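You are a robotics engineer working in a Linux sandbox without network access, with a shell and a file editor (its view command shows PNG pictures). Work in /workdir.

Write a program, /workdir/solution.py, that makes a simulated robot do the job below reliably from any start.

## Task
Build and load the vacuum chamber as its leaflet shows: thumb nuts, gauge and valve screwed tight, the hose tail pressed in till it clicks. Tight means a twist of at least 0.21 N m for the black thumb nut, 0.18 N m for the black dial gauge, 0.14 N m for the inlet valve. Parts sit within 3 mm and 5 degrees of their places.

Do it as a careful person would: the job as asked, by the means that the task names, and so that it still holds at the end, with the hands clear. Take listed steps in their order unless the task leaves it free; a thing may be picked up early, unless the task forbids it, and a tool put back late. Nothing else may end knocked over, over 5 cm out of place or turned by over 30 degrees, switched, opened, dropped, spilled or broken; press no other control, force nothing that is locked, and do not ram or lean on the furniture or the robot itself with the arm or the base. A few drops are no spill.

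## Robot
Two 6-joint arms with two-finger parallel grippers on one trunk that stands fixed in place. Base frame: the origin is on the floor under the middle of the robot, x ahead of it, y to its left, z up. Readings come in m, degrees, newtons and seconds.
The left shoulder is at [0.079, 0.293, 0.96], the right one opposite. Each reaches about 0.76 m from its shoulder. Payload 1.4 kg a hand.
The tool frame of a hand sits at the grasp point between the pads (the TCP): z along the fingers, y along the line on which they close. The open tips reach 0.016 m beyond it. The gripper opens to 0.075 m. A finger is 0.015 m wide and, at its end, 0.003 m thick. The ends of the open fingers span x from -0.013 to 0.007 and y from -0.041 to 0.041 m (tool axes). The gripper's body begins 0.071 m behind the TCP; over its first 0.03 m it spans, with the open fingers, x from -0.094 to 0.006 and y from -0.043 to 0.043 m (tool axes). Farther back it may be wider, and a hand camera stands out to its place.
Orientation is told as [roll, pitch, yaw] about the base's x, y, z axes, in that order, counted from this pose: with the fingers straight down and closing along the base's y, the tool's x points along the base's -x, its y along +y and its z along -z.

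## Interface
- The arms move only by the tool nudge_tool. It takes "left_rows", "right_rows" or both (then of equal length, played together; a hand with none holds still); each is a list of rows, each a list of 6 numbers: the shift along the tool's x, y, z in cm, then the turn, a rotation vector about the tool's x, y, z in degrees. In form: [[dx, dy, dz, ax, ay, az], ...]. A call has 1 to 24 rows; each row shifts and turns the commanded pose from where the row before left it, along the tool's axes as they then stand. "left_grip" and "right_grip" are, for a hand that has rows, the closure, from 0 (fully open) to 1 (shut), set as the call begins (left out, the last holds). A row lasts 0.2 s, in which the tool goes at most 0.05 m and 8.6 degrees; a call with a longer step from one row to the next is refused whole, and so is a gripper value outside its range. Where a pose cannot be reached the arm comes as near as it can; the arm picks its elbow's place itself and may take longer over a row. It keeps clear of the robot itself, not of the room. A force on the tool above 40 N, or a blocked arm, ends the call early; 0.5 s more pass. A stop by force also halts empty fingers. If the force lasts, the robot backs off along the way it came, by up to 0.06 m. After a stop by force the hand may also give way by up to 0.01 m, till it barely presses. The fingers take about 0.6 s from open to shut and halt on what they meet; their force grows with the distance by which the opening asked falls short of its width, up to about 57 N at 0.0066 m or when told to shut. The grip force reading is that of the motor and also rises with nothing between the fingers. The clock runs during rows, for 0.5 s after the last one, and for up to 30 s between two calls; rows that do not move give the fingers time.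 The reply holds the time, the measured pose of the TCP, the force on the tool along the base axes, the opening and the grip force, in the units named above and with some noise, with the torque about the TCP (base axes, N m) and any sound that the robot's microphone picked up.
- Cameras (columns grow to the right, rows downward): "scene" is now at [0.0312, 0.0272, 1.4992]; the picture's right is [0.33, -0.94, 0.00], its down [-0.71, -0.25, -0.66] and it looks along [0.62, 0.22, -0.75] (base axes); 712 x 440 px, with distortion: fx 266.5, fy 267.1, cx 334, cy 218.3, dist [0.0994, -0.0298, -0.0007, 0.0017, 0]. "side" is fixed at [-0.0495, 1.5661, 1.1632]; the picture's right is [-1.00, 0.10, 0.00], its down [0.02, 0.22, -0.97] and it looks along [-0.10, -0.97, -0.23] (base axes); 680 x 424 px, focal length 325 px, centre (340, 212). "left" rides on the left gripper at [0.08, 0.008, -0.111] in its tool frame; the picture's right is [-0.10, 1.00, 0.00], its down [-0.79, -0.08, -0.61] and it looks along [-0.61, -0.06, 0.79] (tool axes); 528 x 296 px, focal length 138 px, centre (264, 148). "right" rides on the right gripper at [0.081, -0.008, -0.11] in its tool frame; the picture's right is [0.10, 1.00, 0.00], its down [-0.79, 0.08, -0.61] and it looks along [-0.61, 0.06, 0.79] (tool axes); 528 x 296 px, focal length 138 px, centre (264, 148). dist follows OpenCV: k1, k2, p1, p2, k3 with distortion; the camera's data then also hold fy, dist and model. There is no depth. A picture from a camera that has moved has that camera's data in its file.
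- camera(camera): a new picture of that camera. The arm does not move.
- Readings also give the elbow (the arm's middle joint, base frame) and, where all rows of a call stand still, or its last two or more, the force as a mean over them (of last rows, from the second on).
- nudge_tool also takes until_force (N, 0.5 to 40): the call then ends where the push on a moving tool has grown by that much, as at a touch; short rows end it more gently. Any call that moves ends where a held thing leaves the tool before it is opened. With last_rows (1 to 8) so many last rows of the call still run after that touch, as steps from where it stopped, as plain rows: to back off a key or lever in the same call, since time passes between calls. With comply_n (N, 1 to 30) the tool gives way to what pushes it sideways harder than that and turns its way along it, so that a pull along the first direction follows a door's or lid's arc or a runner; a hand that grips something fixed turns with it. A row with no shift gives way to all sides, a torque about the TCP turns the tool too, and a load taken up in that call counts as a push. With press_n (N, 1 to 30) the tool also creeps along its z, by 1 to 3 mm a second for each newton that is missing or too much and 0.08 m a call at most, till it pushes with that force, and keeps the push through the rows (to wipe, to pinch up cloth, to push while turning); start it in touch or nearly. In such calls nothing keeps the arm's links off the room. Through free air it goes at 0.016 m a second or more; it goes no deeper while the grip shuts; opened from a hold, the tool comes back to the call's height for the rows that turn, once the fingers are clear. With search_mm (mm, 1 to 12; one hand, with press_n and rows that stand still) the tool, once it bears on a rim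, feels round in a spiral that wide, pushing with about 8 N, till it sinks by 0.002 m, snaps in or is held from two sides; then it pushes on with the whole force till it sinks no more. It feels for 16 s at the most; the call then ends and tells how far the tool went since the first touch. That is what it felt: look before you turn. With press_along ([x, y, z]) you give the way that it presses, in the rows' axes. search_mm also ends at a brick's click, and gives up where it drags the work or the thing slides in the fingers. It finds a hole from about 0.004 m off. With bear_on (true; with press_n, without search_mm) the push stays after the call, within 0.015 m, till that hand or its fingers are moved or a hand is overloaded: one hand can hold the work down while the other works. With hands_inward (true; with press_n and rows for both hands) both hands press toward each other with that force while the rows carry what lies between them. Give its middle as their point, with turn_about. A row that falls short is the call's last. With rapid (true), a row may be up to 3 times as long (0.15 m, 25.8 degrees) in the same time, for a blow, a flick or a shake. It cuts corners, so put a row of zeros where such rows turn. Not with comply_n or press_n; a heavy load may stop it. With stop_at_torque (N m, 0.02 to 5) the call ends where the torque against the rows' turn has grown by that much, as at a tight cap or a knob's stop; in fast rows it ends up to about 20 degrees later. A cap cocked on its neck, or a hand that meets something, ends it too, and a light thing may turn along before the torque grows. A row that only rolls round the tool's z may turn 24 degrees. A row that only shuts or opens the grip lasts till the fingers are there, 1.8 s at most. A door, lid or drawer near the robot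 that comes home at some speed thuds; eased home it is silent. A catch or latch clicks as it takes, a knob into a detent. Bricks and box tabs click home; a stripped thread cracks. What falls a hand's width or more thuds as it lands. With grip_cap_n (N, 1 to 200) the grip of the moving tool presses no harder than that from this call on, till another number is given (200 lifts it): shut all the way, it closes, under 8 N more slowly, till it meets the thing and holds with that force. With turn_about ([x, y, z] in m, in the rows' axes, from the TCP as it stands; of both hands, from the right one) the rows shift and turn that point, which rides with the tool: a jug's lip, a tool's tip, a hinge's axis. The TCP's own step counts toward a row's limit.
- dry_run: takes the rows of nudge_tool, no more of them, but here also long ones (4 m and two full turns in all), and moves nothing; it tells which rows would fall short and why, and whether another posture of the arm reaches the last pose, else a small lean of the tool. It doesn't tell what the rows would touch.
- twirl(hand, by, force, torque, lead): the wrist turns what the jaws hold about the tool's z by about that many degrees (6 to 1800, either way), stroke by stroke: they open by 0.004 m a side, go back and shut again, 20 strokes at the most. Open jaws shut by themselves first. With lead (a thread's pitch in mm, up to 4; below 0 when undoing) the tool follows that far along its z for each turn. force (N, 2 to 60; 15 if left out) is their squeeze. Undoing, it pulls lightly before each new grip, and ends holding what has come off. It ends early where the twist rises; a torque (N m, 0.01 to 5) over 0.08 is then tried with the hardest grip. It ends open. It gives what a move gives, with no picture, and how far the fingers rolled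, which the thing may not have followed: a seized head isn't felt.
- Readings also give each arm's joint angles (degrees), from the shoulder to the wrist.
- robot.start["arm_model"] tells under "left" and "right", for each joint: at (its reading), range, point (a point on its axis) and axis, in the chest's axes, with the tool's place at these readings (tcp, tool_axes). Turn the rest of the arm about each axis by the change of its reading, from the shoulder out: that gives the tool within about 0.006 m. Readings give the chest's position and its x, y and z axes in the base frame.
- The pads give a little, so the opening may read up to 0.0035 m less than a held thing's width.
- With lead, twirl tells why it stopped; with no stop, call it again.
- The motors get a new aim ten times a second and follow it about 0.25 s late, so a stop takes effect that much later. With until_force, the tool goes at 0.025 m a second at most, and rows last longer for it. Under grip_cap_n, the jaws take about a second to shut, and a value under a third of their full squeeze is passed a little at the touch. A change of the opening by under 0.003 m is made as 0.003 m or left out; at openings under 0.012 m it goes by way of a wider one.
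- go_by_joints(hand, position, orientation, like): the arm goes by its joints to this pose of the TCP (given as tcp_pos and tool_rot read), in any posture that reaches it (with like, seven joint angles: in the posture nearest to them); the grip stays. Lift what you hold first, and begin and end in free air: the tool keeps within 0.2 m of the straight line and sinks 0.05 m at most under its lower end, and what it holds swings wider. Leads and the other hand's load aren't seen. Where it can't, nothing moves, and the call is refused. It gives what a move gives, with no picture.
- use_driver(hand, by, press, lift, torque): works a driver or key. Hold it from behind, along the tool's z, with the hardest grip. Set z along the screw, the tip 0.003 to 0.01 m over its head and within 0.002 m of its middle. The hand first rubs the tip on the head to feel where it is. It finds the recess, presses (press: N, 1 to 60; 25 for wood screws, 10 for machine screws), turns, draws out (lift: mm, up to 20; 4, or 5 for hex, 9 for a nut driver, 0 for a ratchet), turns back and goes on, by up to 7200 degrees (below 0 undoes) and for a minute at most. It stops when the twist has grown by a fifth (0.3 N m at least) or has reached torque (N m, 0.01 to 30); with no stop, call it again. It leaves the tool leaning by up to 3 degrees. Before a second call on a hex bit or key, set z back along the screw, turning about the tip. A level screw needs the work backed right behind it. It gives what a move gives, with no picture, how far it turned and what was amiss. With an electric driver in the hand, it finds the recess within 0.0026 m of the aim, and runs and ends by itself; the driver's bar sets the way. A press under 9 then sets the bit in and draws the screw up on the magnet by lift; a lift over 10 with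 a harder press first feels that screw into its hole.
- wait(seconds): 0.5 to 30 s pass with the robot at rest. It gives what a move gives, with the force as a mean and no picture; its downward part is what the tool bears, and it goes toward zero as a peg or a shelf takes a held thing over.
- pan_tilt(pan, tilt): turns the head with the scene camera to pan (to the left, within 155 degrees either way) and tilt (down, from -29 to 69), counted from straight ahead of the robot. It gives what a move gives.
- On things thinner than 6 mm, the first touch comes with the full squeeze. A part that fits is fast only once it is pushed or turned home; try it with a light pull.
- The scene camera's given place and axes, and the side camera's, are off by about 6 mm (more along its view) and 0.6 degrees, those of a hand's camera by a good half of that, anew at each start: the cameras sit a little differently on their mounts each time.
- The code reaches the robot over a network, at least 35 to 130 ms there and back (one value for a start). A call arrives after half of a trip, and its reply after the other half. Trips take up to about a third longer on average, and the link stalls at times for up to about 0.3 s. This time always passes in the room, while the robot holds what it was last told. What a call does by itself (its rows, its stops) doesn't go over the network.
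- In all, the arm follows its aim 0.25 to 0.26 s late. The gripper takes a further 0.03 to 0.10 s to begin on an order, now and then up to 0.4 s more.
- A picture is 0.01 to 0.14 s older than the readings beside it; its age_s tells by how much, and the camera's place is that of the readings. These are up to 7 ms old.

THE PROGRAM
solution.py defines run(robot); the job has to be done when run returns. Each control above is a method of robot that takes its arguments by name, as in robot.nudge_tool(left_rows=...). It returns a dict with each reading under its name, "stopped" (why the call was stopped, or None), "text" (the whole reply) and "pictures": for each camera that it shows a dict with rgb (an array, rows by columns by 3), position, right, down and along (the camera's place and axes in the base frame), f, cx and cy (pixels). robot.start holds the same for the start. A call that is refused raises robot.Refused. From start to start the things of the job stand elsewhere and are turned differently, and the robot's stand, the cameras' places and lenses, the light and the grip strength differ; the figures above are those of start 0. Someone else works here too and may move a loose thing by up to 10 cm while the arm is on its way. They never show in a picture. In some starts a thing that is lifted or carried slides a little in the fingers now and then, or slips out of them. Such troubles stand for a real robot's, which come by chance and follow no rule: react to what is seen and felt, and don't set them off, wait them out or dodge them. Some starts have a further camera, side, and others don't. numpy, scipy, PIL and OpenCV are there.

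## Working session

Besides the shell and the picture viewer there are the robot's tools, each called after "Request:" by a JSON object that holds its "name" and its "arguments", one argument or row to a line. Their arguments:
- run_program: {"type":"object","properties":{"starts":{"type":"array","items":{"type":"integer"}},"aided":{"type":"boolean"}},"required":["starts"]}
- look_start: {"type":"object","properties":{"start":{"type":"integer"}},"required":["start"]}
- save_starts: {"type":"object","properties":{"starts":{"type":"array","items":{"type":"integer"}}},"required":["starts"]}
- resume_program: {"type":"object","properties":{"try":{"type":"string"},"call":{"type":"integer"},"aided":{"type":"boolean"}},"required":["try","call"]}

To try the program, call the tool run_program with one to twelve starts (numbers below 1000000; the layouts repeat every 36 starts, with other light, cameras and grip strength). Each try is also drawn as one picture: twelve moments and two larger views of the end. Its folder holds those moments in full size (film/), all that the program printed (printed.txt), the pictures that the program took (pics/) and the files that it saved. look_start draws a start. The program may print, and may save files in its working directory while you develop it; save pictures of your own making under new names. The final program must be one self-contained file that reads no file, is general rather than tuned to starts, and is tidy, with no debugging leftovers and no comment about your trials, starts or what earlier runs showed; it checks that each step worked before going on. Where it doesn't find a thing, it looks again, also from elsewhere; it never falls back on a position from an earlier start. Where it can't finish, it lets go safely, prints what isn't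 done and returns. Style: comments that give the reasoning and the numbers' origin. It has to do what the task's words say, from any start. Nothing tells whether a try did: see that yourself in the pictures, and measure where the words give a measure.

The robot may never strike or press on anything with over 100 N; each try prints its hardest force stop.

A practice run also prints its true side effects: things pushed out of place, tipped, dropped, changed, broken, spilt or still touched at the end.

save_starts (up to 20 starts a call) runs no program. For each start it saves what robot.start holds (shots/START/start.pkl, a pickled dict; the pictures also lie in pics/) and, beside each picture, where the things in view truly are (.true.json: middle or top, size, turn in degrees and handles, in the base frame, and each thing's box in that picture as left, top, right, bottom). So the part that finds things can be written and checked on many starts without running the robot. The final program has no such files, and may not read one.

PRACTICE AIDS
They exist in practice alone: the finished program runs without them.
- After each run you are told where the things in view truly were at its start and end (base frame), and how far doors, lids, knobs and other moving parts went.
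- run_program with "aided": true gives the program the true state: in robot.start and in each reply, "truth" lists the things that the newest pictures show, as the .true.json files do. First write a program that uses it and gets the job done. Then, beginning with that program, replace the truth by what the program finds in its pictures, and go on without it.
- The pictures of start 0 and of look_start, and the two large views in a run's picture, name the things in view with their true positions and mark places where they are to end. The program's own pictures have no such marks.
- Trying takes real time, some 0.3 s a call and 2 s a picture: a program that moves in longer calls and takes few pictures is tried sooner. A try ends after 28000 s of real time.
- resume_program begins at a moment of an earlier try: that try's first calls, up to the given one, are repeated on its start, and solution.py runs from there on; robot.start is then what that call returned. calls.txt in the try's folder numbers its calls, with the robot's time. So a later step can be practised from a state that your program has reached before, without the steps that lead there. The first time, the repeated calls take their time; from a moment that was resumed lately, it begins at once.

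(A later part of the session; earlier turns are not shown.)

```bash
cd /workdir && cat src/g_finding.py src/h_planning.py src/i_cell.py
```

```text
# ---------------------------------------------------------------------------
# Finding parts: colours tell roughly where one lies, its edges then tell exactly.
# Every camera is balanced so that the table's wood has one colour. The others are given
# against that, as logarithms: brightness, red over green, blue over the other two.
# ---------------------------------------------------------------------------

WOOD = np.array([135.0, 120.0, 82.0])
COLOURS = {  # mean and spread, measured on the parts
    "wood": ((-0.04, 0, 0), (0.18, 0.045, 0.06)),
    "pale": ((0.36, 0.03, -0.08), (0.12, 0.05, 0.08)),
    "haze": ((0.03, -0.11, 0.15), (0.18, 0.045, 0.06)),
    "grey": ((0.08, -0.17, 0.29), (0.22, 0.06, 0.08)),
    "white": ((0.6, -0.11, 0.3), (0.18, 0.06, 0.08)),
    "black": ((-1.0, -0.1, 0.27), (0.3, 0.12, 0.18)),
    "blue": ((-0.27, -0.41, 0.84), (0.3, 0.16, 0.22)),
    "red": ((-0.3, 0.65, -0.39), (0.25, 0.22, 0.22)),
    "brass": ((-0.15, 0, -0.35), (0.35, 0.08, 0.18)),
}


def around(radius, z, at=(0, 0), count=12):
    a = 2 * np.pi * np.arange(count) / count
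    return np.column_stack([at[0] + radius * np.cos(a), at[1] + radius * np.sin(a), 0 * a + z])


def grid(xs, ys, z):
    return np.stack(np.meshgrid(xs, ys, z), -1).reshape(-1, 3).astype(float)


def beside(colours, x, y, z):
    """One group of points for each side of a rectangle."""
    return ([(colours, grid((-0.6 * x, 0, 0.6 * x), (side * y,), z)) for side in (1, -1)]
            + [(colours, grid((-x, x), (-0.3 * y, 0, 0.3 * y), z))])


# kind: (height of its foot over the table, [(colours, points in mm)]); a "-" before colours means "not".
# The first group is the same whichever way the part is turned.
PAINT = {
    "base": (0, [("blue", np.vstack([around(80, 12, count=18), around(62, 12)])), ("-blue", around(99, 6, count=18))]),
    "tray": (0, [("pale", around(20, 18)), ("pale", grid(np.arange(-130, 140, 33), (-18, 22), 18)),
                 ("-pale", np.vstack([grid(np.arange(-120, 140, 40), (-42,), 0), grid((-156, 162), (-10, 20), 9)])),
                 ("-wood pale", np.vstack([around(7, 27, at, 6) for at in PEGS]))]),
    "lid": (12, [("grey", around(5, 6, count=4)),
                 ("grey", np.vstack([grid((-12, 0, 12), (30, 45), 6), grid((-40, -20, 0, 20, 40), (-33, -46), 6)])),
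                 ("-grey white", np.vstack([around(12, 16, at, 6) for at in PORTS.values()])),
                 ("-grey", np.array([(0, -74, 6), (-62, 45, 6), (62, 45, 6), (-76, 0, 6), (76, 0, 6)])),
                 ("grey", np.array([(0.85 * x, 0.85 * y, 6) for x, y in RODS]))]),
    "red gasket": (0, [("red", around(54, 8, count=20)), ("-red", np.vstack([around(36, 5), around(72, 5)]))]),
    "black gasket": (12, [("black", around(54, 3, count=20)), ("-black", around(38, 3)), ("-black", around(70, 3))]),
    "cradle": (0, [("white grey", around(10, 20)), ("white grey", grid((-32, -16, 16, 32), (-11, 0, 11), 20)),
                   ("-white", grid(POCKETS, (0,), 20)), *beside("white", 36, 13, 20)[::2],
                   *beside("-white grey", 52, 30, 10)]),
    "sinker": (0, [("grey", around(11, 12)), ("grey", grid((-32, -18, 18, 32), (-9, 0, 9), 12)),
                   *beside("-grey white", 49, 26, 6)]),
    "tube": (0, [("haze grey", np.vstack([around(42, z) for z in (10, 55, 100)])),
                 ("-haze grey", around(130, 55)), ("-haze grey", grid((0,), (-66, 66), (30, 55, 80)))]),
    "nut": (0, [("black", around(9, 13, count=8)), ("-black", around(26, 7)), ("wood haze", around(26, 7))]),
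}


def wood_gains(views, table):
    """Gains that give the table its standard colour; most of these points show bare wood."""
    seen = [sample(view.rgb, pixels)[view.usable(pixels)] for view in views for pixels in [view.project(table)]]
    return WOOD / np.maximum(np.median(np.vstack(seen), 0), 10)


def colour_shares(view):
    """For each colour a picture of how surely a pixel has it."""
    r, g, b = np.log((cv2.GaussianBlur(view.balanced, (0, 0), 0.6) + 3) / (WOOD + 3)).transpose(2, 0, 1)
    colour = np.dstack([(r + g + b) / 3, r - g, b - (r + g) / 2])
    odds = {name: np.exp(-0.5 * np.sum(((colour - mean) / spread) ** 2, -1))
            for name, (mean, spread) in COLOURS.items()}
    total = sum(odds.values()) + 0.003
    return {name: odd / total for name, odd in odds.items()}


def paint_score(view, paint, places, yaw):
    """How well the colours round each place suit the part: 0 to 1."""
    score = np.ones(len(places))
    for colours, points in paint:
        live = np.flatnonzero(score > 0.15)
        pixels = view.project(places[live, None] + apply(flat(yaw=yaw), points * MM))
        usable = view.usable(pixels)
        u, v = np.moveaxis(np.round(pixels).astype(int) * usable[..., None], -1, 0)
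        share = sum(view.shares[name][v, u] for name in colours.lstrip("-").split())
        share = 1 - share if colours[0] == "-" else share
        score[live] *= np.sum(share * usable, 1) / np.maximum(usable.sum(1), 0.6 * len(points))
    return score * (score > 0.15)


def candidates(view, kind, low, high, known, count):
    """The likeliest poses of a part on the table between two corners, best first, with their scores."""
    foot, paint = PAINT[kind]
    view.shares = view.shares or colour_shares(view)
    size, symmetry = max(norm(points[:, :2]).max() for _, points in paint) * MM, SHAPES[kind][1]
    step = np.clip(size / 15, 3 * MM, 6 * MM)
    places = grid(np.arange(low[0], high[0], step), np.arange(low[1], high[1], step), TABLE + foot * MM)
    places = places[paint_score(view, paint[:1], places, 0) > 0.3]
    for thing in known:
        places = places[thing.shadow_distance(places) > 8 * MM]
    yaws = np.arange(0, 2 * np.pi / symmetry, 1.5 * step / size) if symmetry and kind != "base" else [0.0]
    scores = np.array([paint_score(view, paint, places, yaw) for yaw in yaws])
    best, found = scores.max(0), []
    while len(found) < count and best.any():
        k = best.argmax()
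        found.append((flat(*places[k], yaws[scores[:, k].argmax()]), best[k]))
        best = np.where(norm(places - places[k]) < max(0.025, 0.3 * size), 0, best)
    return found


def search(views, kind, low, high, known, count=1):
    """Fits of up to `count` parts of a kind, sought by colour in the first view and checked in all."""
    solids, found = SHAPES[kind][0], []
    others = [(thing.solids, thing.T) for thing in known]
    for T, score in candidates(views[0], kind, low, high, known, count + 2):
        if len(found) >= count and score < 0.6 * found[count - 1][0]:
            break
        if kind == "base":  # its colour is the same all round; the rods and rails tell its turn
            T = max((Fit(views[:1], solids, T @ flat(yaw=yaw * DEG), (5, 5, 0.5, 0.1, 0.1, 5), reaches=(3, 2))
                     for yaw in range(0, 360, 10)), key=lambda fit: fit.match).T
        fit = Fit(views[:1], solids, T, (8, 8, 0.5, 0.1, 0.1, 6), others, reaches=(4, 3, 2, 1.5))
        if len(views) > 1:
            fit = Fit(nearest_views(views, T), solids, T, (8, 8, 5, 1, 1, 6), others,
                      reaches=(6, 4, 3, 2, 1.5, 1.5), start=fit.T)
        found = sorted(found + [(score * min(fit.match / 0.5, 1), fit)], key=lambda f: -f[0])
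    return [fit for merit, fit in found[:count] if merit > 0.15]


def nearest_views(views, T, count=6):
    """The first view, and the nearest others that show a place."""
    showing = [view for view in views[1:] if view.usable(view.project(T[:3, 3] + 0.01 * EZ))]
    return views[:1] + sorted(showing, key=lambda view: norm(view.T[:3, 3] - T[:3, 3]))[:count]


def table_edges(view):
    """The x of the table's front edge and the y of its left end: where the wood's colour ends."""
    view.shares = view.shares or colour_shares(view)
    xs, ys = np.arange(0.1, 0.6, 4 * MM), np.arange(-0.3, 0.9, 4 * MM)
    pixels = view.project(grid(xs, ys, TABLE)).reshape(len(ys), len(xs), 2)
    wood = (sample(view.shares["wood"] + view.shares["pale"], pixels) > 0.7) & view.usable(pixels)
    front = np.argmax(wood[ys < 0.35].mean(0) > 0.55)
    return xs[front], ys[np.flatnonzero(wood[:, front + 2:].mean(1) > 0.5)[-1]]


# ---------------------------------------------------------------------------
# Keeping clear. An arm is a cloud of balls (x, y, z, radius); the robot itself keeps
# clear only of its own body.
# ---------------------------------------------------------------------------

def finger_balls():
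    """One finger with its pad at y = 0: a wedge, narrow at the tip. Rows: z, back edge's x, thickness."""
    balls = []
    for z, back, thick in ((14, -6, 3), (10.5, -9.5, 3.4), (6, -13.5, 4), (0, -19, 4.8), (-8, -26, 6), (-17, -34, 9),
                           (-28, -45, 14), (-42, -60, 20), (-57, -94, 26)):
        r = thick / 2
        count = int((FINGER_FRONT - back - thick) / max(1.7 * r, 4)) + 2
        balls += [(x, r, z, r) for x in np.linspace(back + r, FINGER_FRONT - r, count)]
    return np.array(balls)


FINGER_BALLS = finger_balls()


def hand_balls(sign, opening):
    fingers = FINGER_BALLS + [0, opening / MM / 2, 0, 0]
    plate = [(x, y, -80, 14) for x in np.linspace(-82, -6, 5) for y in (-31, -10.5, 10.5, 31)]
    motor = [(-44, 0, z, 31) for z in (-110, -135, -160, -185)] + [(-82, 0, -102, 14)]
    camera = [(x, sign * x / 10, -120, 7) for x in range(-10, 75, 10)] + [(87, 8.5 * sign, -119, 17)]
    return np.vstack([fingers, fingers * [1, -1, 1, 1], plate, motor, camera]) * MM


def arm_balls(arm, q, opening):
    """Middles (..., n, 3) and radii for joint angles q: the links, the hand, then what it holds."""
    T, points, axes = arm.chain.frames(q)
    hand = hand_balls(arm.chain.sign, opening)
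    if arm.held:
        hand = np.vstack([hand, np.insert(apply(arm.in_hand, arm.held.corners), 3, 0, axis=1)])
    shoulder, elbow, knuckle, wrist = (points[..., k, :] for k in (1, 2, 3, 4))
    out = arm.chain.sign * axes[..., 4, :]
    links = [wrist + 0.06 * out, knuckle + 0.04 * out] + [
        a + share * (b - a) for a, b in ((knuckle, elbow), (elbow, shoulder)) for share in (0, 0.2, 0.4, 0.6)]
    middles = np.concatenate([np.stack(links, -2),
                              hand[:, :3] @ np.swapaxes(T[..., :3, :3], -1, -2) + T[..., None, :3, 3]], -2)
    return middles, np.r_[np.full(len(links), 0.045), hand[:, 3]]


LINK_BALLS = 10
TRUNK = [box((-100, 150), (-440, 440), (780, 865)), Round(40, (865, 1600))]


class Space:
    """What one arm has to keep clear of: the table, the trunk, the things, and the other arm in some postures."""

    def __init__(self, arm, things, other=None, postures=None):
        self.arm, self.things, self.other = arm, list(things) + [Thing("trunk", np.eye(4), TRUNK)], None
        if other:
            middles, radii = arm_balls(other, np.array([other.q] if postures is None else postures), other.opening)
            kept = (radii > 4 * MM) | (np.arange(len(radii)) % 4 == 0)
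            self.other = middles[:, kept].reshape(-1, 3), np.tile(radii[kept], len(middles))

    def gaps(self, q, opening, far=0.03):
        """Each ball's gap to the nearest obstacle, up to `far`."""
        middles, radii = arm_balls(self.arm, q, opening)
        points, radii = middles.reshape(-1, 3), np.broadcast_to(radii, middles.shape[:-1]).ravel()
        gap = np.minimum(points[:, 2] - TABLE - radii, far)
        for thing in self.things:
            reach = apply(thing.T, thing.corners)
            near = np.all((points > reach.min(0) - (far + radii)[:, None])
                          & (points < reach.max(0) + (far + radii)[:, None]), 1)
            if near.any():
                gap[near] = np.minimum(gap[near], thing.distance(points[near], far + radii[near]) - radii[near])
        if self.other:
            near = (((radii > 4 * MM) | (np.arange(len(radii)) % middles.shape[-2] % 4 == 0))
                    & np.all((points > self.other[0].min(0) - 0.15) & (points < self.other[0].max(0) + 0.15), 1))
            # The robot's own guard bends a move that brings the arms within a few centimetres.
            between = (cdist(points[near], self.other[0]) - self.other[1]).min(1) - radii[near] - 0.025
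            gap[near] = np.minimum(gap[near], between)
        return gap.reshape(middles.shape[:-1])

    def clearance(self, q, opening):
        return self.gaps(q, opening).min(-1)

    def crowding(self, q, opening):
        """0 with room all round; grows as the links, the fingertips or the rest of the hand come near things."""
        hand = hand_balls(self.arm.chain.sign, opening)
        back = np.r_[np.full(LINK_BALLS, 0.3), norm(hand[:, [0, 2]] - [0, 0.015])]
        gaps = self.gaps(q, opening)[..., :len(back)]
        share = np.clip(gaps / np.minimum(2 * MM + 0.11 * back, 0.025), 0.01, 1)
        return sum(1 / share[..., (back >= low) & (back < high)].min(-1) - 1
                   for low, high in ((0, 0.02), (0.02, 0.06), (0.06, 0.29), (0.29, 1)))

    def leg(self, a, b):
        count = int(np.abs((b - a) * [0.6, 0.6, 0.5, 0.3, 0.2, 0.15]).sum() / 0.015) + 2
        return np.linspace(a, b, count)

    def route(self, start, goal, opening, margin):
        """Joint angles from start to goal with `margin` all round; near its ends, with what these have."""
        ends = self.chain_points(np.array([start, goal]))
        at_ends = self.gaps(np.array([start, goal]), opening) - 1.5 * MM

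        def clear(a, b):
            path = self.leg(a, b)
            gone = norm(self.chain_points(path)[:, None] - ends).max(-1)
            wanted = np.minimum((at_ends + 0.15 * gone[..., None]).min(1), margin)
            return np.all(self.gaps(path, opening) >= wanted)

        def taut(corners):
            for _ in range(24):  # cut corners, so that a load is carried no higher than it has to be
                k, (back, on) = random.integers(1, len(corners) - 1), random.uniform(0.15, 1, 2)
                cut = [corners[k] + share * (corners[k + way] - corners[k]) for way, share in ((-1, back), (1, on))]
                if clear(*cut):
                    corners[k:k + 1] = cut
            return np.vstack([self.leg(a, b) for a, b in zip(corners, corners[1:])])

        if clear(start, goal):
            return self.leg(start, goal)
        random = np.random.default_rng(0)
        trees = [[start]], [[goal]]
        for attempt in range(240):
            tree, other = trees[attempt % 2], trees[1 - attempt % 2]
            branch = tree[0] if attempt < 40 else tree[random.integers(len(tree))]
            via = self.higher(branch[-1], other[0][0], random)
            if via is not None and clear(branch[-1], via):
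                tree.append(branch + [via])
                for far_branch in sorted(other, key=lambda b: len(b) + norm(b[-1] - via))[:4]:
                    if clear(via, far_branch[-1]):
                        return taut((tree[-1] + far_branch[::-1])[::1 - 2 * (attempt % 2)])
        return None

    def chain_points(self, q):
        T = self.arm.chain.tool(q)
        return np.stack([T[..., :3, 3], T[..., :3, :3] @ np.array([0.087, 0, -0.119]) + T[..., :3, 3]], -2)

    def higher(self, q, toward, random):
        """A random posture above q; the hand tips outward where it has to, to get that high."""
        chain = self.arm.chain
        if random.random() < 0.4:
            q = q + random.uniform(0, 0.6) * (toward - q) + random.normal(0, 8 * DEG, 6)
        T = chain.tool(q)
        out = unit((T[:3, 3] - chain.root) * [1, 1, 0])
        by = random.uniform(0.03, 0.2) * (EZ + np.r_[random.normal(0, 0.25, 2), 0] * (random.random() < 0.5))
        by -= random.uniform(0, 0.12) * out * (random.random() < 0.3)
        for tip in np.arange(0, 50, 10) * DEG:
            via = chain.solve(pose(turn(tip * np.cross(out, EZ)) @ T[:3, :3], T[:3, 3] + by))
            if self.arm.room(via) > 2 * DEG:
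                return via
        return None


# ---------------------------------------------------------------------------
# The robot at its table: looking, getting about, and keeping track of the things.
# ---------------------------------------------------------------------------

# Places for the left hand's camera, mirrored for the right: TCP, then heading, lean and roll in degrees.
# They differ in every joint, so that each joint's offset shows, and stay 7 cm over the rods.
SURVEY = [((0.30, 0.42, 0.99), 5, 10, 0), ((0.47, 0.44, 0.98), -20, 30, 15), ((0.50, 0.22, 0.98), -25, 28, -20),
          ((0.36, 0.22, 0.98), -55, 20, -35), ((0.33, 0.13, 0.99), 10, 20, 25), ((0.45, 0.05, 0.99), -35, 42, 0),
          ((0.27, 0.26, 0.97), -30, 5, 10)]
PARKED = ((0.24, 0.56, 1.06), 55, 25, 0)  # out of the head camera's way
WORKSPACE = (0.15, -0.45), (0.92, 0.72)
HEAD_TURNS = [(4, 55), (22, 50), (-16, 50)]  # pan and tilt; the first shows the whole workspace
COUNTS = {"nut": 3}


class Cell:
    def __init__(self, robot):
        self.link = Link(robot)
        self.arms = [Arm(self.link, side) for side in ("left", "right")]
        self.things, self.gains, self.head_error = [], {}, np.eye(4)
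        self.front = self.left_end = None  # the table's edges

    def all(self, kind):
        return [thing for thing in self.things if thing.kind == kind]

    def one(self, kind):
        return self.all(kind)[0]

    def other(self, arm):
        return self.arms[arm is self.arms[0]]

    def standing(self, but=()):
        return [t for t in self.things if t not in but and all(t is not arm.held for arm in self.arms)]

    # ----- getting about

    def posture(self, arm, place):
        at, *angles = place
        heading, lean, roll = np.array(angles) * DEG * [arm.chain.sign, 1, arm.chain.sign]
        return arm.chain.solve(pose(hand_axes(heading, lean, roll), np.array(at) * [1, arm.chain.sign, 1]))

    def go(self, arm, q, pace=0.03, may_park=True):
        """Go round the things with a wide margin; failing that, with the other arm parked, or with a narrow one."""
        for margin in (0.018, 0.018, 0.008) if may_park else (0.018, 0.008):
            path = Space(arm, self.standing(), self.other(arm)).route(arm.q, q, arm.opening, margin)
            if path is not None:
                return arm.follow(arm.timed(path, pace))
            note("  no way", arm.side, margin)  #dev
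            if may_park:
                self.park(self.other(arm))
        raise Failed(f"no clear way for the {arm.side} arm")

    def park(self, arm):
        q = self.posture(arm, PARKED)
        if norm(q - arm.q) > 10 * DEG:
            self.go(arm, q, 0.035, False)

    def make_room(self, arm, postures):
        """Park the other arm if it stands near these postures."""
        other = self.other(arm)
        if Space(other, [], arm, postures).clearance(other.q, other.opening) < 0.012:
            self.park(other)

    # ----- looking

    def look(self, arm=None):
        """A picture from a hand's camera, or else from the head's."""
        if arm:
            view = arm.look()
        else:
            view = View(self.link.call("camera", camera="scene")["pictures"]["scene"])
            view.T = view.T @ self.head_error
        view.balance(self.gains.get(arm.side if arm else "scene", np.ones(3)))
        view.hands = [(hand_solids(a.opening, a.chain.sign), a.tool) for a in self.arms if a is not arm]
        return view

    def look_over(self, turn_number=0):
        for arm in self.arms:
            if not arm.held:
                self.park(arm)
        pan, tilt = HEAD_TURNS[turn_number]
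        self.link.call("pan_tilt", pan=pan, tilt=tilt)
        return self.look()

    def lookouts(self):
        """Ever new pictures of the table: from the head, then from the hands."""
        for turn_number in range(len(HEAD_TURNS)):
            yield self.look_over(turn_number)
        for arm in self.arms:
            if not arm.held:
                for place in SURVEY[1:6:2]:
                    self.go(arm, self.posture(arm, place), 0.035)
                    yield self.look(arm)

    def locate(self, thing):
        """Find a part that has been moved or has fallen."""
        known = [t for t in self.standing([thing]) if t.solids]
        for view in self.lookouts():
            for fit in search([view], thing.kind, *WORKSPACE, known):
                note("  located", thing.kind, fmt(fit.T), fit.match)  #dev
                thing.T = fit.T
                return
        raise Failed(f"the {thing.kind} is not to be found")

    def hiding(self, *but):
        """The things that may stand between a camera and a part."""
        for arm in self.arms:
            if arm.held:
                arm.held.T = arm.tool @ arm.in_hand
        return [(t.solids, t.T) for t in self.things if t not in but and t.solids
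                and any(norm(t.T[:2, 3] - b.T[:2, 3]) < 0.2 for b in but)]

    # ----- the first look round

    def survey(self):
        # Until the things are found, all up to the rods' height counts as taken.
        self.things = [Thing("unknown", np.eye(4), [box((170, 900), (-900, 900), (700, 915))])]
        views = [self.look_over()]
        for arm in self.arms:
            for place in SURVEY:
                self.go(arm, self.posture(arm, place), 0.035)
                views.append(self.look(arm))
            self.park(arm)
        for arm in (None, *self.arms):
            own = [view for view in views if view.arm is arm]
            gains = wood_gains(own, grid(np.arange(0.36, 0.66, 0.01), np.arange(-0.1, 0.5, 0.01), TABLE))
            self.gains[arm.side if arm else "scene"] = gains
            for view in own:
                view.balance(gains)
        calibration = Calibration(self.arms, views)
        self.head_error = calibration.head_error
        self.find_parts(views)
        level = [thing for thing in self.things if thing.kind not in ("tube", "tray")]
        calibration.level(level, [TABLE + PAINT[thing.kind][0] * MM for thing in level])
        self.head_error = calibration.head_error
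        for thing in self.things:
            T = flat(*thing.T[:2, 3], TABLE + PAINT[thing.kind][0] * MM, yaw_of(thing.T))
            thing.T = Fit(nearest_views(views, T), thing.solids, T, (6, 6, 0.3, 0.05, 0.05, 3), self.hiding(thing),
                          reaches=(5, 4, 3, 2, 1.5, 1.5)).T
        tray, gasket = self.one("tray"), self.one("black gasket")
        self.things += [*tray_parts(tray), Thing("battens", flat(*gasket.T[:2, 3], TABLE)), Thing("clutter", tray.T)]
        self.front, self.left_end = table_edges(views[0])
        self.survey_views = views  #dev

    def find_parts(self, views):
        found = []
        for kind in PAINT:
            count = COUNTS.get(kind, 1)
            known = found + [part for tray in found if tray.kind == "tray" for part in tray_parts(tray)]
            fits = search(views, kind, *WORKSPACE, known, count)
            for turn_number in range(1, len(HEAD_TURNS)):
                if len(fits) < count:
                    fits = search([self.look_over(turn_number)] + views[1:], kind, *WORKSPACE, known, count)
            for view in views[1:]:
                if len(fits) < count:
                    fits += search([view] + [v for v in views if v is not view], kind, *WORKSPACE,
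                                   known + [Thing(kind, fit.T) for fit in fits], count - len(fits))
            if len(fits) < count:
                raise Failed(f"the {kind} was not found")
            found += [Thing(kind, fit.T) for fit in fits]
        self.things = found
```

```bash
cd /workdir && cat src/j_grips.py src/l_arranging.py
```

```text
# ---------------------------------------------------------------------------
# Grips. The fingers always close level; the hand may lean about that line, which
# lengthens its reach. About 20 degrees suits the slant of the fingertips best.
# ---------------------------------------------------------------------------

PAD = np.array([(x, 0, z) for z in np.arange(-15, 16.1, 0.5) for x in np.arange(-9, 6.1, 0.5)
                if x > -6 - 1.1 * (16 - z)]) * MM
LEANS = np.array([0, 6, 12, 18, 24, 30, 36, 42, 47, 52]) * DEG
BOTH_WAYS = (0, 180)

# kind: [(where on the part, directions of closing, width there, height of the fingertips and of the
#         top of the faces they grip, how much worse this grip is than the best)], in mm and degrees
PINCHES = {
    "base": [(45 * np.array([np.cos(a * DEG), np.sin(a * DEG)]), (a, a + 180), 2.6, 14.5, 25.6, 0)
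             for a in range(0, 360, 10)],
    "black gasket": [((54.2, 0), BOTH_WAYS, 11.3, -1.5, 4, 0)],
    "red gasket": [((53.3, 0), BOTH_WAYS, 13, 2, 10, 0)],
    "tube": [((51.4, 0), BOTH_WAYS, 5.2, 88, 110, 0)],
    "cradle": [((x, 0), (90,), 30, 10, 20, (x / 20) ** 2) for x in (-31, -20, 0, 20, 31)] + [
        ((x, 0), (0,), 2.4, 15.5, 20, 5) for x in (-36.3, 36.3)],
    "blank": [((0, 0), (0,), 20, 58, 80, 0), ((0, 0), (0,), 20, 66, 80, 1)],
    "sinker": [((0, 0), (90,), 30, 3, 12, 0)] + [((0, 0), range(0, 180, 15), 13, 14, 24, 1)],
    "lid": [(at, range(30, 360, 60), 26, 8, 16, 0) for at in PORTS.values()],
    "washer": [((0, 0), (0,), 22, -3.5, 2, 0)],
    "nut": [((0, 0), (0,), 30, 3, 15, 0)],
    "ring": [((0, 0), (0,), 20, -1.5, 3, 0)],
    "valve": [((0, 0), range(0, 360, 20), 19, 31.5, 43.7, 0)],
    "gauge": [((0, 0), (90, 270), 22, 40, 62, 0)],
    "tail": [((0, 0), (0,), 8, 10.5, 30, 0)],
}
SIDE_ROOM = 8 * MM  # between each open finger and the part


class Grip:
    """The tool's pose T in a part's axes, with the pads' touching part centred on `at`."""

    def __init__(self, at, across, lean, width, tip, top, cost=0.0):
        R = hand_axes(across - np.pi / 2, lean)
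        pad = PAD @ R.T
        height = tip * MM - pad[:, 2].min()
        touching = pad[pad[:, 2] + height < top * MM].mean(0)
        self.T = pose(R, np.r_[np.array(at) * MM - touching[:2], height])
        self.lean, self.width, self.tip = lean, width * MM, tip * MM
        self.cost = cost + abs(lean - 20 * DEG) / (30 * DEG)


def grips_for(kind):
    return [Grip(at, across * DEG, lean, *rest) for at, directions, *rest in PINCHES[kind]
            for across in directions for lean in LEANS]


def upright_ways(arm, poses, rise):
    """Joint angles (..., 5, 6) along the straight way up from tool poses."""
    poses = np.repeat(poses[..., None, :, :], 5, -3)
    poses[..., 2, 3] += rise * np.array([0, 0.2, 0.45, 0.7, 1])
    return arm.chain.solve(poses)


def way_costs(space, poses, rise, opening):
    """How poor each tool pose is, with the way up from it: inf if it is unreachable or in something."""
    q = upright_ways(space.arm, poses, rise)
    room = space.arm.room(q).min(-1)
    costs = np.full(room.shape, np.inf)
    able = np.argwhere(room > 1.5 * DEG)
    for first in range(0, len(able), 100):
        some = tuple(able[first:first + 100].T)
        crowding = space.crowding(q[some], opening).max(-1)
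        # The wrist's sideways joint is best near its middle: there its small steps move the tip level.
        sideways = (q[some][:, 0, 4] - 90 * DEG) / (35 * DEG)
        costs[some] = np.where(crowding < 12, crowding + 8 * DEG / room[some] + sideways ** 2, np.inf)
    return costs


def overhangs(things):
    """The room under the fitted lid: a hand can't come down into it."""
    rim = SHAPES["lid"][0][0].corners / MM
    return [Thing("overhang", t.T, [Prism(rim, (-130, 0))]) for t in things if t.kind == "lid" and t.fitted]


class Plan:
    """Which arm takes a part with which grip, and the part's turn about its own axis at each end."""

    def __init__(self, cost, arm=None, grip=None, yaws=None):
        self.cost, self.arm, self.grip, self.yaws = cost, arm, grip, yaws


def best_plan(arms, thing, ends, grips=None):
    """`ends` are (part's pose, the turns allowed there, rise, room beside the fingers, things around)."""
    grips = grips or grips_for(thing.kind)
    best = Plan(np.inf)
    for arm, width in itertools.product(arms, {grip.width for grip in grips}):
        some = [grip for grip in grips if grip.width == width]
        costs, chosen = np.array([grip.cost for grip in some]), []
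        for T, yaws, rise, side_room, things in ends:
            live = costs < best.cost
            poses = np.array([T @ flat(yaw=yaw) for yaw in yaws]) @ np.array([grip.T for grip in some])[:, None]
            each = np.full(poses.shape[:2], np.inf)
            each[live] = way_costs(Space(arm, things + overhangs(things)), poses[live], rise, width + 2 * side_room)
            costs, chosen = costs + each.min(1), chosen + [np.asarray(yaws)[each.argmin(1)]]
        if costs.min() < best.cost:
            best = Plan(costs.min(), arm, some[costs.argmin()], [yaws[costs.argmin()] for yaws in chosen])
    return best


# ---------------------------------------------------------------------------
# Arranging the table. The arms can circle a screw only within about 0.52 m of their
# shoulders, so the base is drawn near first, and parts in its way are set aside.
# ---------------------------------------------------------------------------

BASE_RADIUS = 88 * MM
BOTHER = {"nut": 1.0, "cradle": 1.0, "sinker": 1.0, "tube": 3.0}  # of setting a part aside; the rest stay put


def segment_distance(points, start, ends):
    """The least level distance of any of the points from each way from `start` to one of `ends`."""
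    ways, points = (ends - start)[:, None, :2], (points - start)[:, :2]
    share = np.clip(np.sum(points * ways, -1) / (np.sum(ways * ways, -1) + 1e-12), 0, 1)
    return norm(points - share[..., None] * ways).min(1)


def reach_to(arm, points):
    return norm(points[..., :2] - arm.chain.root[:2])


def cheapest(places, costs, apart):
    """Costs and places, the cheapest first, no two nearer than `apart`."""
    costs = costs.copy()
    while costs.min() < np.inf:
        place = places[costs.argmin()]
        yield costs.min(), place
        costs[norm(places - place) < apart] = np.inf


class Arranging(Handling):
    def free_spots(self, thing, arms, reserved):
        """Places on the table for a part, roomy and handy for these arms, best first."""
        size = norm(thing.corners[:, :2]).max()
        spots = grid(np.arange(self.front + size + 0.01, 0.68, 0.01), np.arange(-0.3, self.left_end - size, 0.01), TABLE)
        room = np.min([t.shadow_distance(spots) - 0.2 * t.bounds[1][2]
                       for t in self.standing([thing]) + reserved], 0) - size
        cost = (0.02 / np.clip(room, 1e-6, 0.05)) ** 2 + norm(spots - thing.T[:3, 3]) / 0.25
        cost += np.max([(np.abs(reach_to(arm, spots) - 0.38) / 0.17) ** 3 for arm in arms], 0)
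        return (flat(*spot) for _, spot in cheapest(spots, np.where(room > 6 * MM, cost, np.inf), 0.04))

    def put_down(self, arm, T):
        way = upright_ways(arm, T @ inverse(arm.in_hand), LIFT)
        self.make_room(arm, way)
        self.go(arm, way[-1], 0.02)
        arm.move(arm.hover(arm.in_hand, T, 10 * MM))
        arm.sink(arm.in_hand[:3, 3], T[2, 3] + 3 * MM)
        arm.sink(arm.in_hand[:3, 3], T[2, 3] - 4 * MM, 0)
        there = arm.tool @ arm.in_hand
        self.let_go(arm, flat(*there[:2, 3], T[2, 3], yaw_of(there)), LIFT + 10 * MM, SIDE_ROOM)

    def set_aside(self, thing, reserved=(), onward=()):
        """Move a loose part to a free place, from where it is easy to take on to the `onward` end."""
        here, moves = self.on_table(thing), []
        arm = best_plan(self.arms, thing, [here]).arm
        if not arm:
            raise Failed(f"neither hand can take the {thing.kind}")
        arms = [arm] + [best_plan(self.arms, thing, [end]).arm or arm for end in onward]
        for spot in itertools.islice(self.free_spots(thing, arms, list(reserved)), 6):
            for yaw in np.arange(0, 360 / (thing.symmetry or 360), 30) * DEG:
                there = self.on_table(thing, spot @ flat(yaw=yaw))
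                plan = best_plan([arm], thing, [here, there])
                if plan.arm:
                    moves.append((plan.cost + best_plan(self.arms, thing, [there, *onward]).cost, plan, there[0]))
            cost, plan, T = min(moves, key=lambda move: move[0], default=(np.inf, None, None))
            if cost < np.inf:
                note("ASIDE", thing.kind, arm.side, plan.cost, plan.grip.lean / DEG, fmt(thing.T), fmt(T))  #dev
                self.take(plan, thing)
                return self.put_down(arm, T @ flat(yaw=plan.yaws[1]))
        raise Failed(f"no free place for the {thing.kind}")

    def gap_to_base(self, thing, sites):
        """How near the base comes to a thing on its way to each site."""
        return segment_distance(apply(thing.T, thing.corners), self.one("base").T[:3, 3], sites) - BASE_RADIUS

    def sites(self):
        """Places for the base with their costs, the cheapest first."""
        base = self.one("base")
        start = base.T[:3, 3]
        sites = np.vstack([start, grid(np.arange(self.front + 0.095, 0.6, 0.01), np.arange(-0.02, 0.22, 0.01), TABLE)])
        rods = sites[:, None] - start + apply(base.T, np.insert(RODS, 2, 0, axis=1) * MM)
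        left, right = (reach_to(arm, rods) for arm in self.arms)
        # One arm has to circle each rod; the right one has to reach the middle with the tray's parts.
        cost = (np.maximum(np.minimum(left, right).max(1) - 0.47, 0) / 0.035) ** 2
        cost += (np.maximum(right.mean(1) - 0.53, 0) / 0.045) ** 2
        drag = 1 + norm(sites - start) / 0.15
        for thing in self.standing([base]):
            gap = self.gap_to_base(thing, sites)
            drag[gap < min(12 * MM, gap[0] - 1 * MM)] += BOTHER.get(thing.kind, np.inf)
        return cheapest(sites, cost + np.r_[0, drag[1:]], 0.025)

    def clear_way(self, site):
        """Set aside what lies in the base's way, and what would be hard to take once the chamber stands at the site."""
        base = self.one("base")
        reserved = [Thing("base", shifted(base.T, share * (site - base.T[:3, 3]))) for share in (0.25, 0.5, 0.75, 1)]
        chamber = Thing("chamber", flat(*site), [Round(86, (0, ROD_TOP))])
        for thing in sorted((t for t in self.things if t.kind in BOTHER), key=lambda t: t.T[0, 3]):
            gap = self.gap_to_base(thing, np.array([base.T[:3, 3], site]))
            now, then = (best_plan(self.arms, thing, [(*self.on_table(thing)[:4], around_it)]).cost
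                         for around_it in (self.standing(), self.standing([base]) + [reserved[-1], chamber]))
            if gap[1] < min(12 * MM, gap[0] - 1 * MM) or then > now + 3:
                self.persist(thing, lambda: self.set_aside(thing, reserved))

    def drag_base(self, site):
        """Slide the base by the wall of its spigot; it is too heavy to lift, and moves at about 15 N."""
        base, side_room, rise = self.one("base"), 5 * MM, 40 * MM
        way = site - base.T[:3, 3]
        goal, grips = shifted(base.T, way), grips_for("base")
        for grip in grips:  # a pull that misses the middle twists the grip
            grip.cost += norm(np.cross(unit(way), base.T[:3, :3] @ grip.T[:3, 3] * [1, 1, 0])) / 0.025
        plan = best_plan(self.arms, base, [(base.T, [0], rise, side_room, self.standing()),
                                           (goal, [0], rise, side_room, self.standing([base]) + [Thing("base", goal)])], grips)
        if not plan.arm:
            raise Failed("no way to draw the base near")
        note("DRAG", plan.arm.side, plan.cost, plan.grip.lean / DEG, way * 1000, base.T[:3, :3] @ plan.grip.T[:3, 3] * 1000)  #dev
        self.reach_for(plan.arm, base, plan.grip, 0, rise, side_room)
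        self.close_on(plan.arm, base, plan.grip)
        try:
            self.pull(plan.arm, base, site - base.T[:3, 3])
        finally:
            plan.arm.rest(3)
            plan.arm.grip(plan.grip.width + 2 * side_room)
            plan.arm.rise(rise)
        self.find_again(base, plan.arm)

    def pull(self, arm, thing, way):
        """Go `way` in short stretches; the force is raised while the hand lags, and eased while it leads."""
        start, in_hand = arm.tool, inverse(arm.tool) @ thing.T
        middle, count = apply(in_hand, 20 * MM * EZ), int(norm(way) / 0.015) + 1
        last, push = np.zeros(6), np.r_[13 * unit(way), 0, 0, 0]
        for k in range(count):
            here, there = (shifted(start, way * share / count) for share in (k, k + 1))
            arm.follow(arm.timed(arm.line(there, here), 0.004), push=[last, push], at=middle)
            self.set_pose(thing, arm.tool @ in_hand)
            lag, twist = apply(there, middle) - apply(arm.tool, middle), turn_vector(there @ inverse(arm.tool))[2]
            note("    pull", push, lag * 1000, twist / DEG, arm.opening * 1000)  #dev
            last, push = push, push + np.r_[250 * lag[:2], 0, 0, 0, 5 * twist]
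            if norm(push[:2]) > 28 or arm.opening < 1 * MM:
                raise Failed(f"the {thing.kind} does not follow the hand")

    def measure_base(self):
        """Fit the base anew from both hands: all that follows is measured against it."""
        base, views = self.one("base"), []
        for arm in self.arms:
            out = unit((base.T[:3, 3] - arm.chain.root) * [1, 1, 0])
            axes = hand_axes(np.arctan2(out[1], out[0]), 35 * DEG)
            q = arm.chain.solve(pose(axes, base.T[:3, 3] - 0.07 * out + 0.21 * EZ))
            if arm.room(q) > 2 * DEG:
                self.make_room(arm, q[None])
                self.go(arm, q)
                views.append(self.look(arm))
        fit = self.fit(views, base, (6, 6, 1, 0.3, 0.3, 3), reaches=(5, 4, 3, 2, 1.5, 1.5))
        note("BASE", fmt(base.T), fmt(fit.T), fit.match)  #dev
        if fit.match < 0.35:
            raise Failed("the base is not where it was")
        self.set_pose(base, fit.T)
```

```bash
cd /workdir && cat dev/n.sh dev/sc.sh; ls runs | tail -12; for s in 9 14 16 6; do echo == $s; grep -n -E "press|PLAN tail" runs/034_start$s/notes.txt | cut -c1-170; done
```

```text
awk -v a=$2 -v b=$3 '$1>=a && $1<=b' runs/$1/notes.txt | grep -vE "${4:-kept|sank|CHECKP}" | sed -E 's/ +/ /g; s/\[ /[/g; s/ \]/]/g' | cut -c1-140
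awk -v a=$2 -v b=$3 '$1>=a && $1<=b' runs/$1/notes.txt | grep -E "step|AFTER|CRANK|screw |~|GAVE" | sed -E 's/ +/ /g; s/F \[[^]]*\]//; s/M \[ ?[^ ]+ [^ ]+ /Mz [/; s/@\[[^]]*\]//g; s/ t0//g; s/yaw [^l]*lid/lid/' | cut -c1-100 | awk '/step/{printf "%d:%s ", $4,$8; next} /screw/{printf "z%s ", $0; next} {print "\n" $0}' | grep -v '^$' | tr -d '[]'
033_start4
033_start6
033_start9
034_start1
034_start14
034_start16
034_start2
034_start3
034_start4
034_start6
034_start9
fake
== 9
1150:1373 PLAN tail left 0.73 30.00 [120. 110.]
1184:1402    press 2 [-0.07  0.03  2.94] [ 0.15 -0.25  0.03] [ 0.7 -0.9  2. ] 8.70
1185:1403    press 5 [-0.45  0.24  2.11] [ 0.22 -0.15  0.03] [ 2.  -1.2  3.4] 8.70
1186:1404    press 9 [-0.94  0.67 -0.86] [0.47 0.15 0.03] [-0.8  2.   8.5] 8.70
1187:1405    press 13 [-0.92  0.96 -1.95] [0.81 0.52 0.06] [-1.5  1.6 12.7] 8.70
1188:1406    press 17 [-1.67  1.68 -3.4 ] [1.22 1.09 0.06] [-2.1  2.  18.4] 8.70
1189:1407    press 21 [-2.73  2.03 -4.84] [1.85 1.73 0.  ] [-2.   2.1 21.5] 8.70
1190:1408    press 25 [ -4.2    3.32 -10.  ] [2.61 2.71 0.  ] [-2.4  1.3 23.2] 8.70
1191:1409    press 29 [ -5.17   3.62 -11.7 ] [ 2.99  3.19 -0.07] [-3.6  2.8 28.3] 8.70
1192:1410    press 33 [ -5.64   3.4  -12.39] [ 3.28  3.51 -0.2 ] [-3.6  1.6 31.7] 8.70
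== 14
1079:1295 PLAN tail left 0.66 24.00 [130. 260.]
1113:1324    press 2 [-0.7   0.4   3.55] [-0.18  0.04  0.06] [ 0.2  1.3 -0.7] 8.90
1114:1325    press 5 [-0.87  0.66  0.09] [0.07 0.7  0.03] [-1.7  1.3  4.4] 8.90
1115:1326    press 9 [-1.36  0.1  -1.09] [ 0.46  1.39 -0.01] [-2.1  1.  10.1] 8.90
1116:1327    press 13 [-1.68  0.35 -2.38] [ 0.98  2.28 -0.09] [-2.1  0.6 12.7] 8.90
1117:1328    press 17 [-2.77  0.75 -3.21] [ 1.42  3.22 -0.09] [-1.2  0.5 19. ] 8.90
1118:1329    press 21 [-4.08  0.91 -5.2 ] [ 2.06  4.4  -0.15] [-1.3  0.8 21.1] 8.90
1120:1330    press 25 [ -8.31   3.48 -11.19] [ 3.21  6.58 -0.15] [-2.5 -1.4 24. ] 8.90
1121:1331    press 29 [ -8.43   3.57 -11.5 ] [ 3.44  6.92 -0.14] [-2.3 -0.3 26. ] 8.60
1122:1332    press 33 [ -8.67   3.63 -11.71] [ 3.46  6.98 -0.14] [-1.3  0.  25.5] 8.60
== 16
1215:1486 PLAN tail right 0.78 24.00 [190.   0.]
1250:1521    press 2 [ 0.28 -1.18  1.09] [-0.76  0.29 -0.08] [1.6 2.  4. ] 8.80
1251:1522    press 5 [-1.57  0.63 -0.11] [-0.73  0.5   0.01] [-1.1 -1.   5.8] 8.80
1252:1523    press 9 [ 0.35 -1.97 -0.54] [-0.85  0.53 -0.24] [-0.7 -1.   6.6] 8.80
1253:1524    press 13 [-2.39  0.14 -2.41] [-0.96  0.82 -0.06] [ 0.1 -1.2 14.2] 8.80
1255:1525    press 17 [-1.13 -2.91 -4.38] [-1.45  1.36 -0.34] [-2.6 -3.1 16.7] 8.80
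1256:1526    press 21 [-2.71 -3.83 -5.72] [-2.17  2.15 -0.25] [-2.  -1.8 21.8] 8.70
1257:1527    press 25 [ -4.38  -4.97 -11.74] [-3.2   3.24 -0.21] [-1.1 -0.6 24.4] 8.70
1258:1528    press 29 [ -4.81  -5.01 -13.23] [-3.69  3.86 -0.13] [-0.8 -1.4 29.2] 8.80
1259:1529    press 33 [ -4.89  -5.11 -14.35] [-4.04  4.21 -0.13] [-3.4 -2.2 32.1] 8.80
== 6
1140:1413 PLAN tail right 0.60 24.00 [180. 210.]
```

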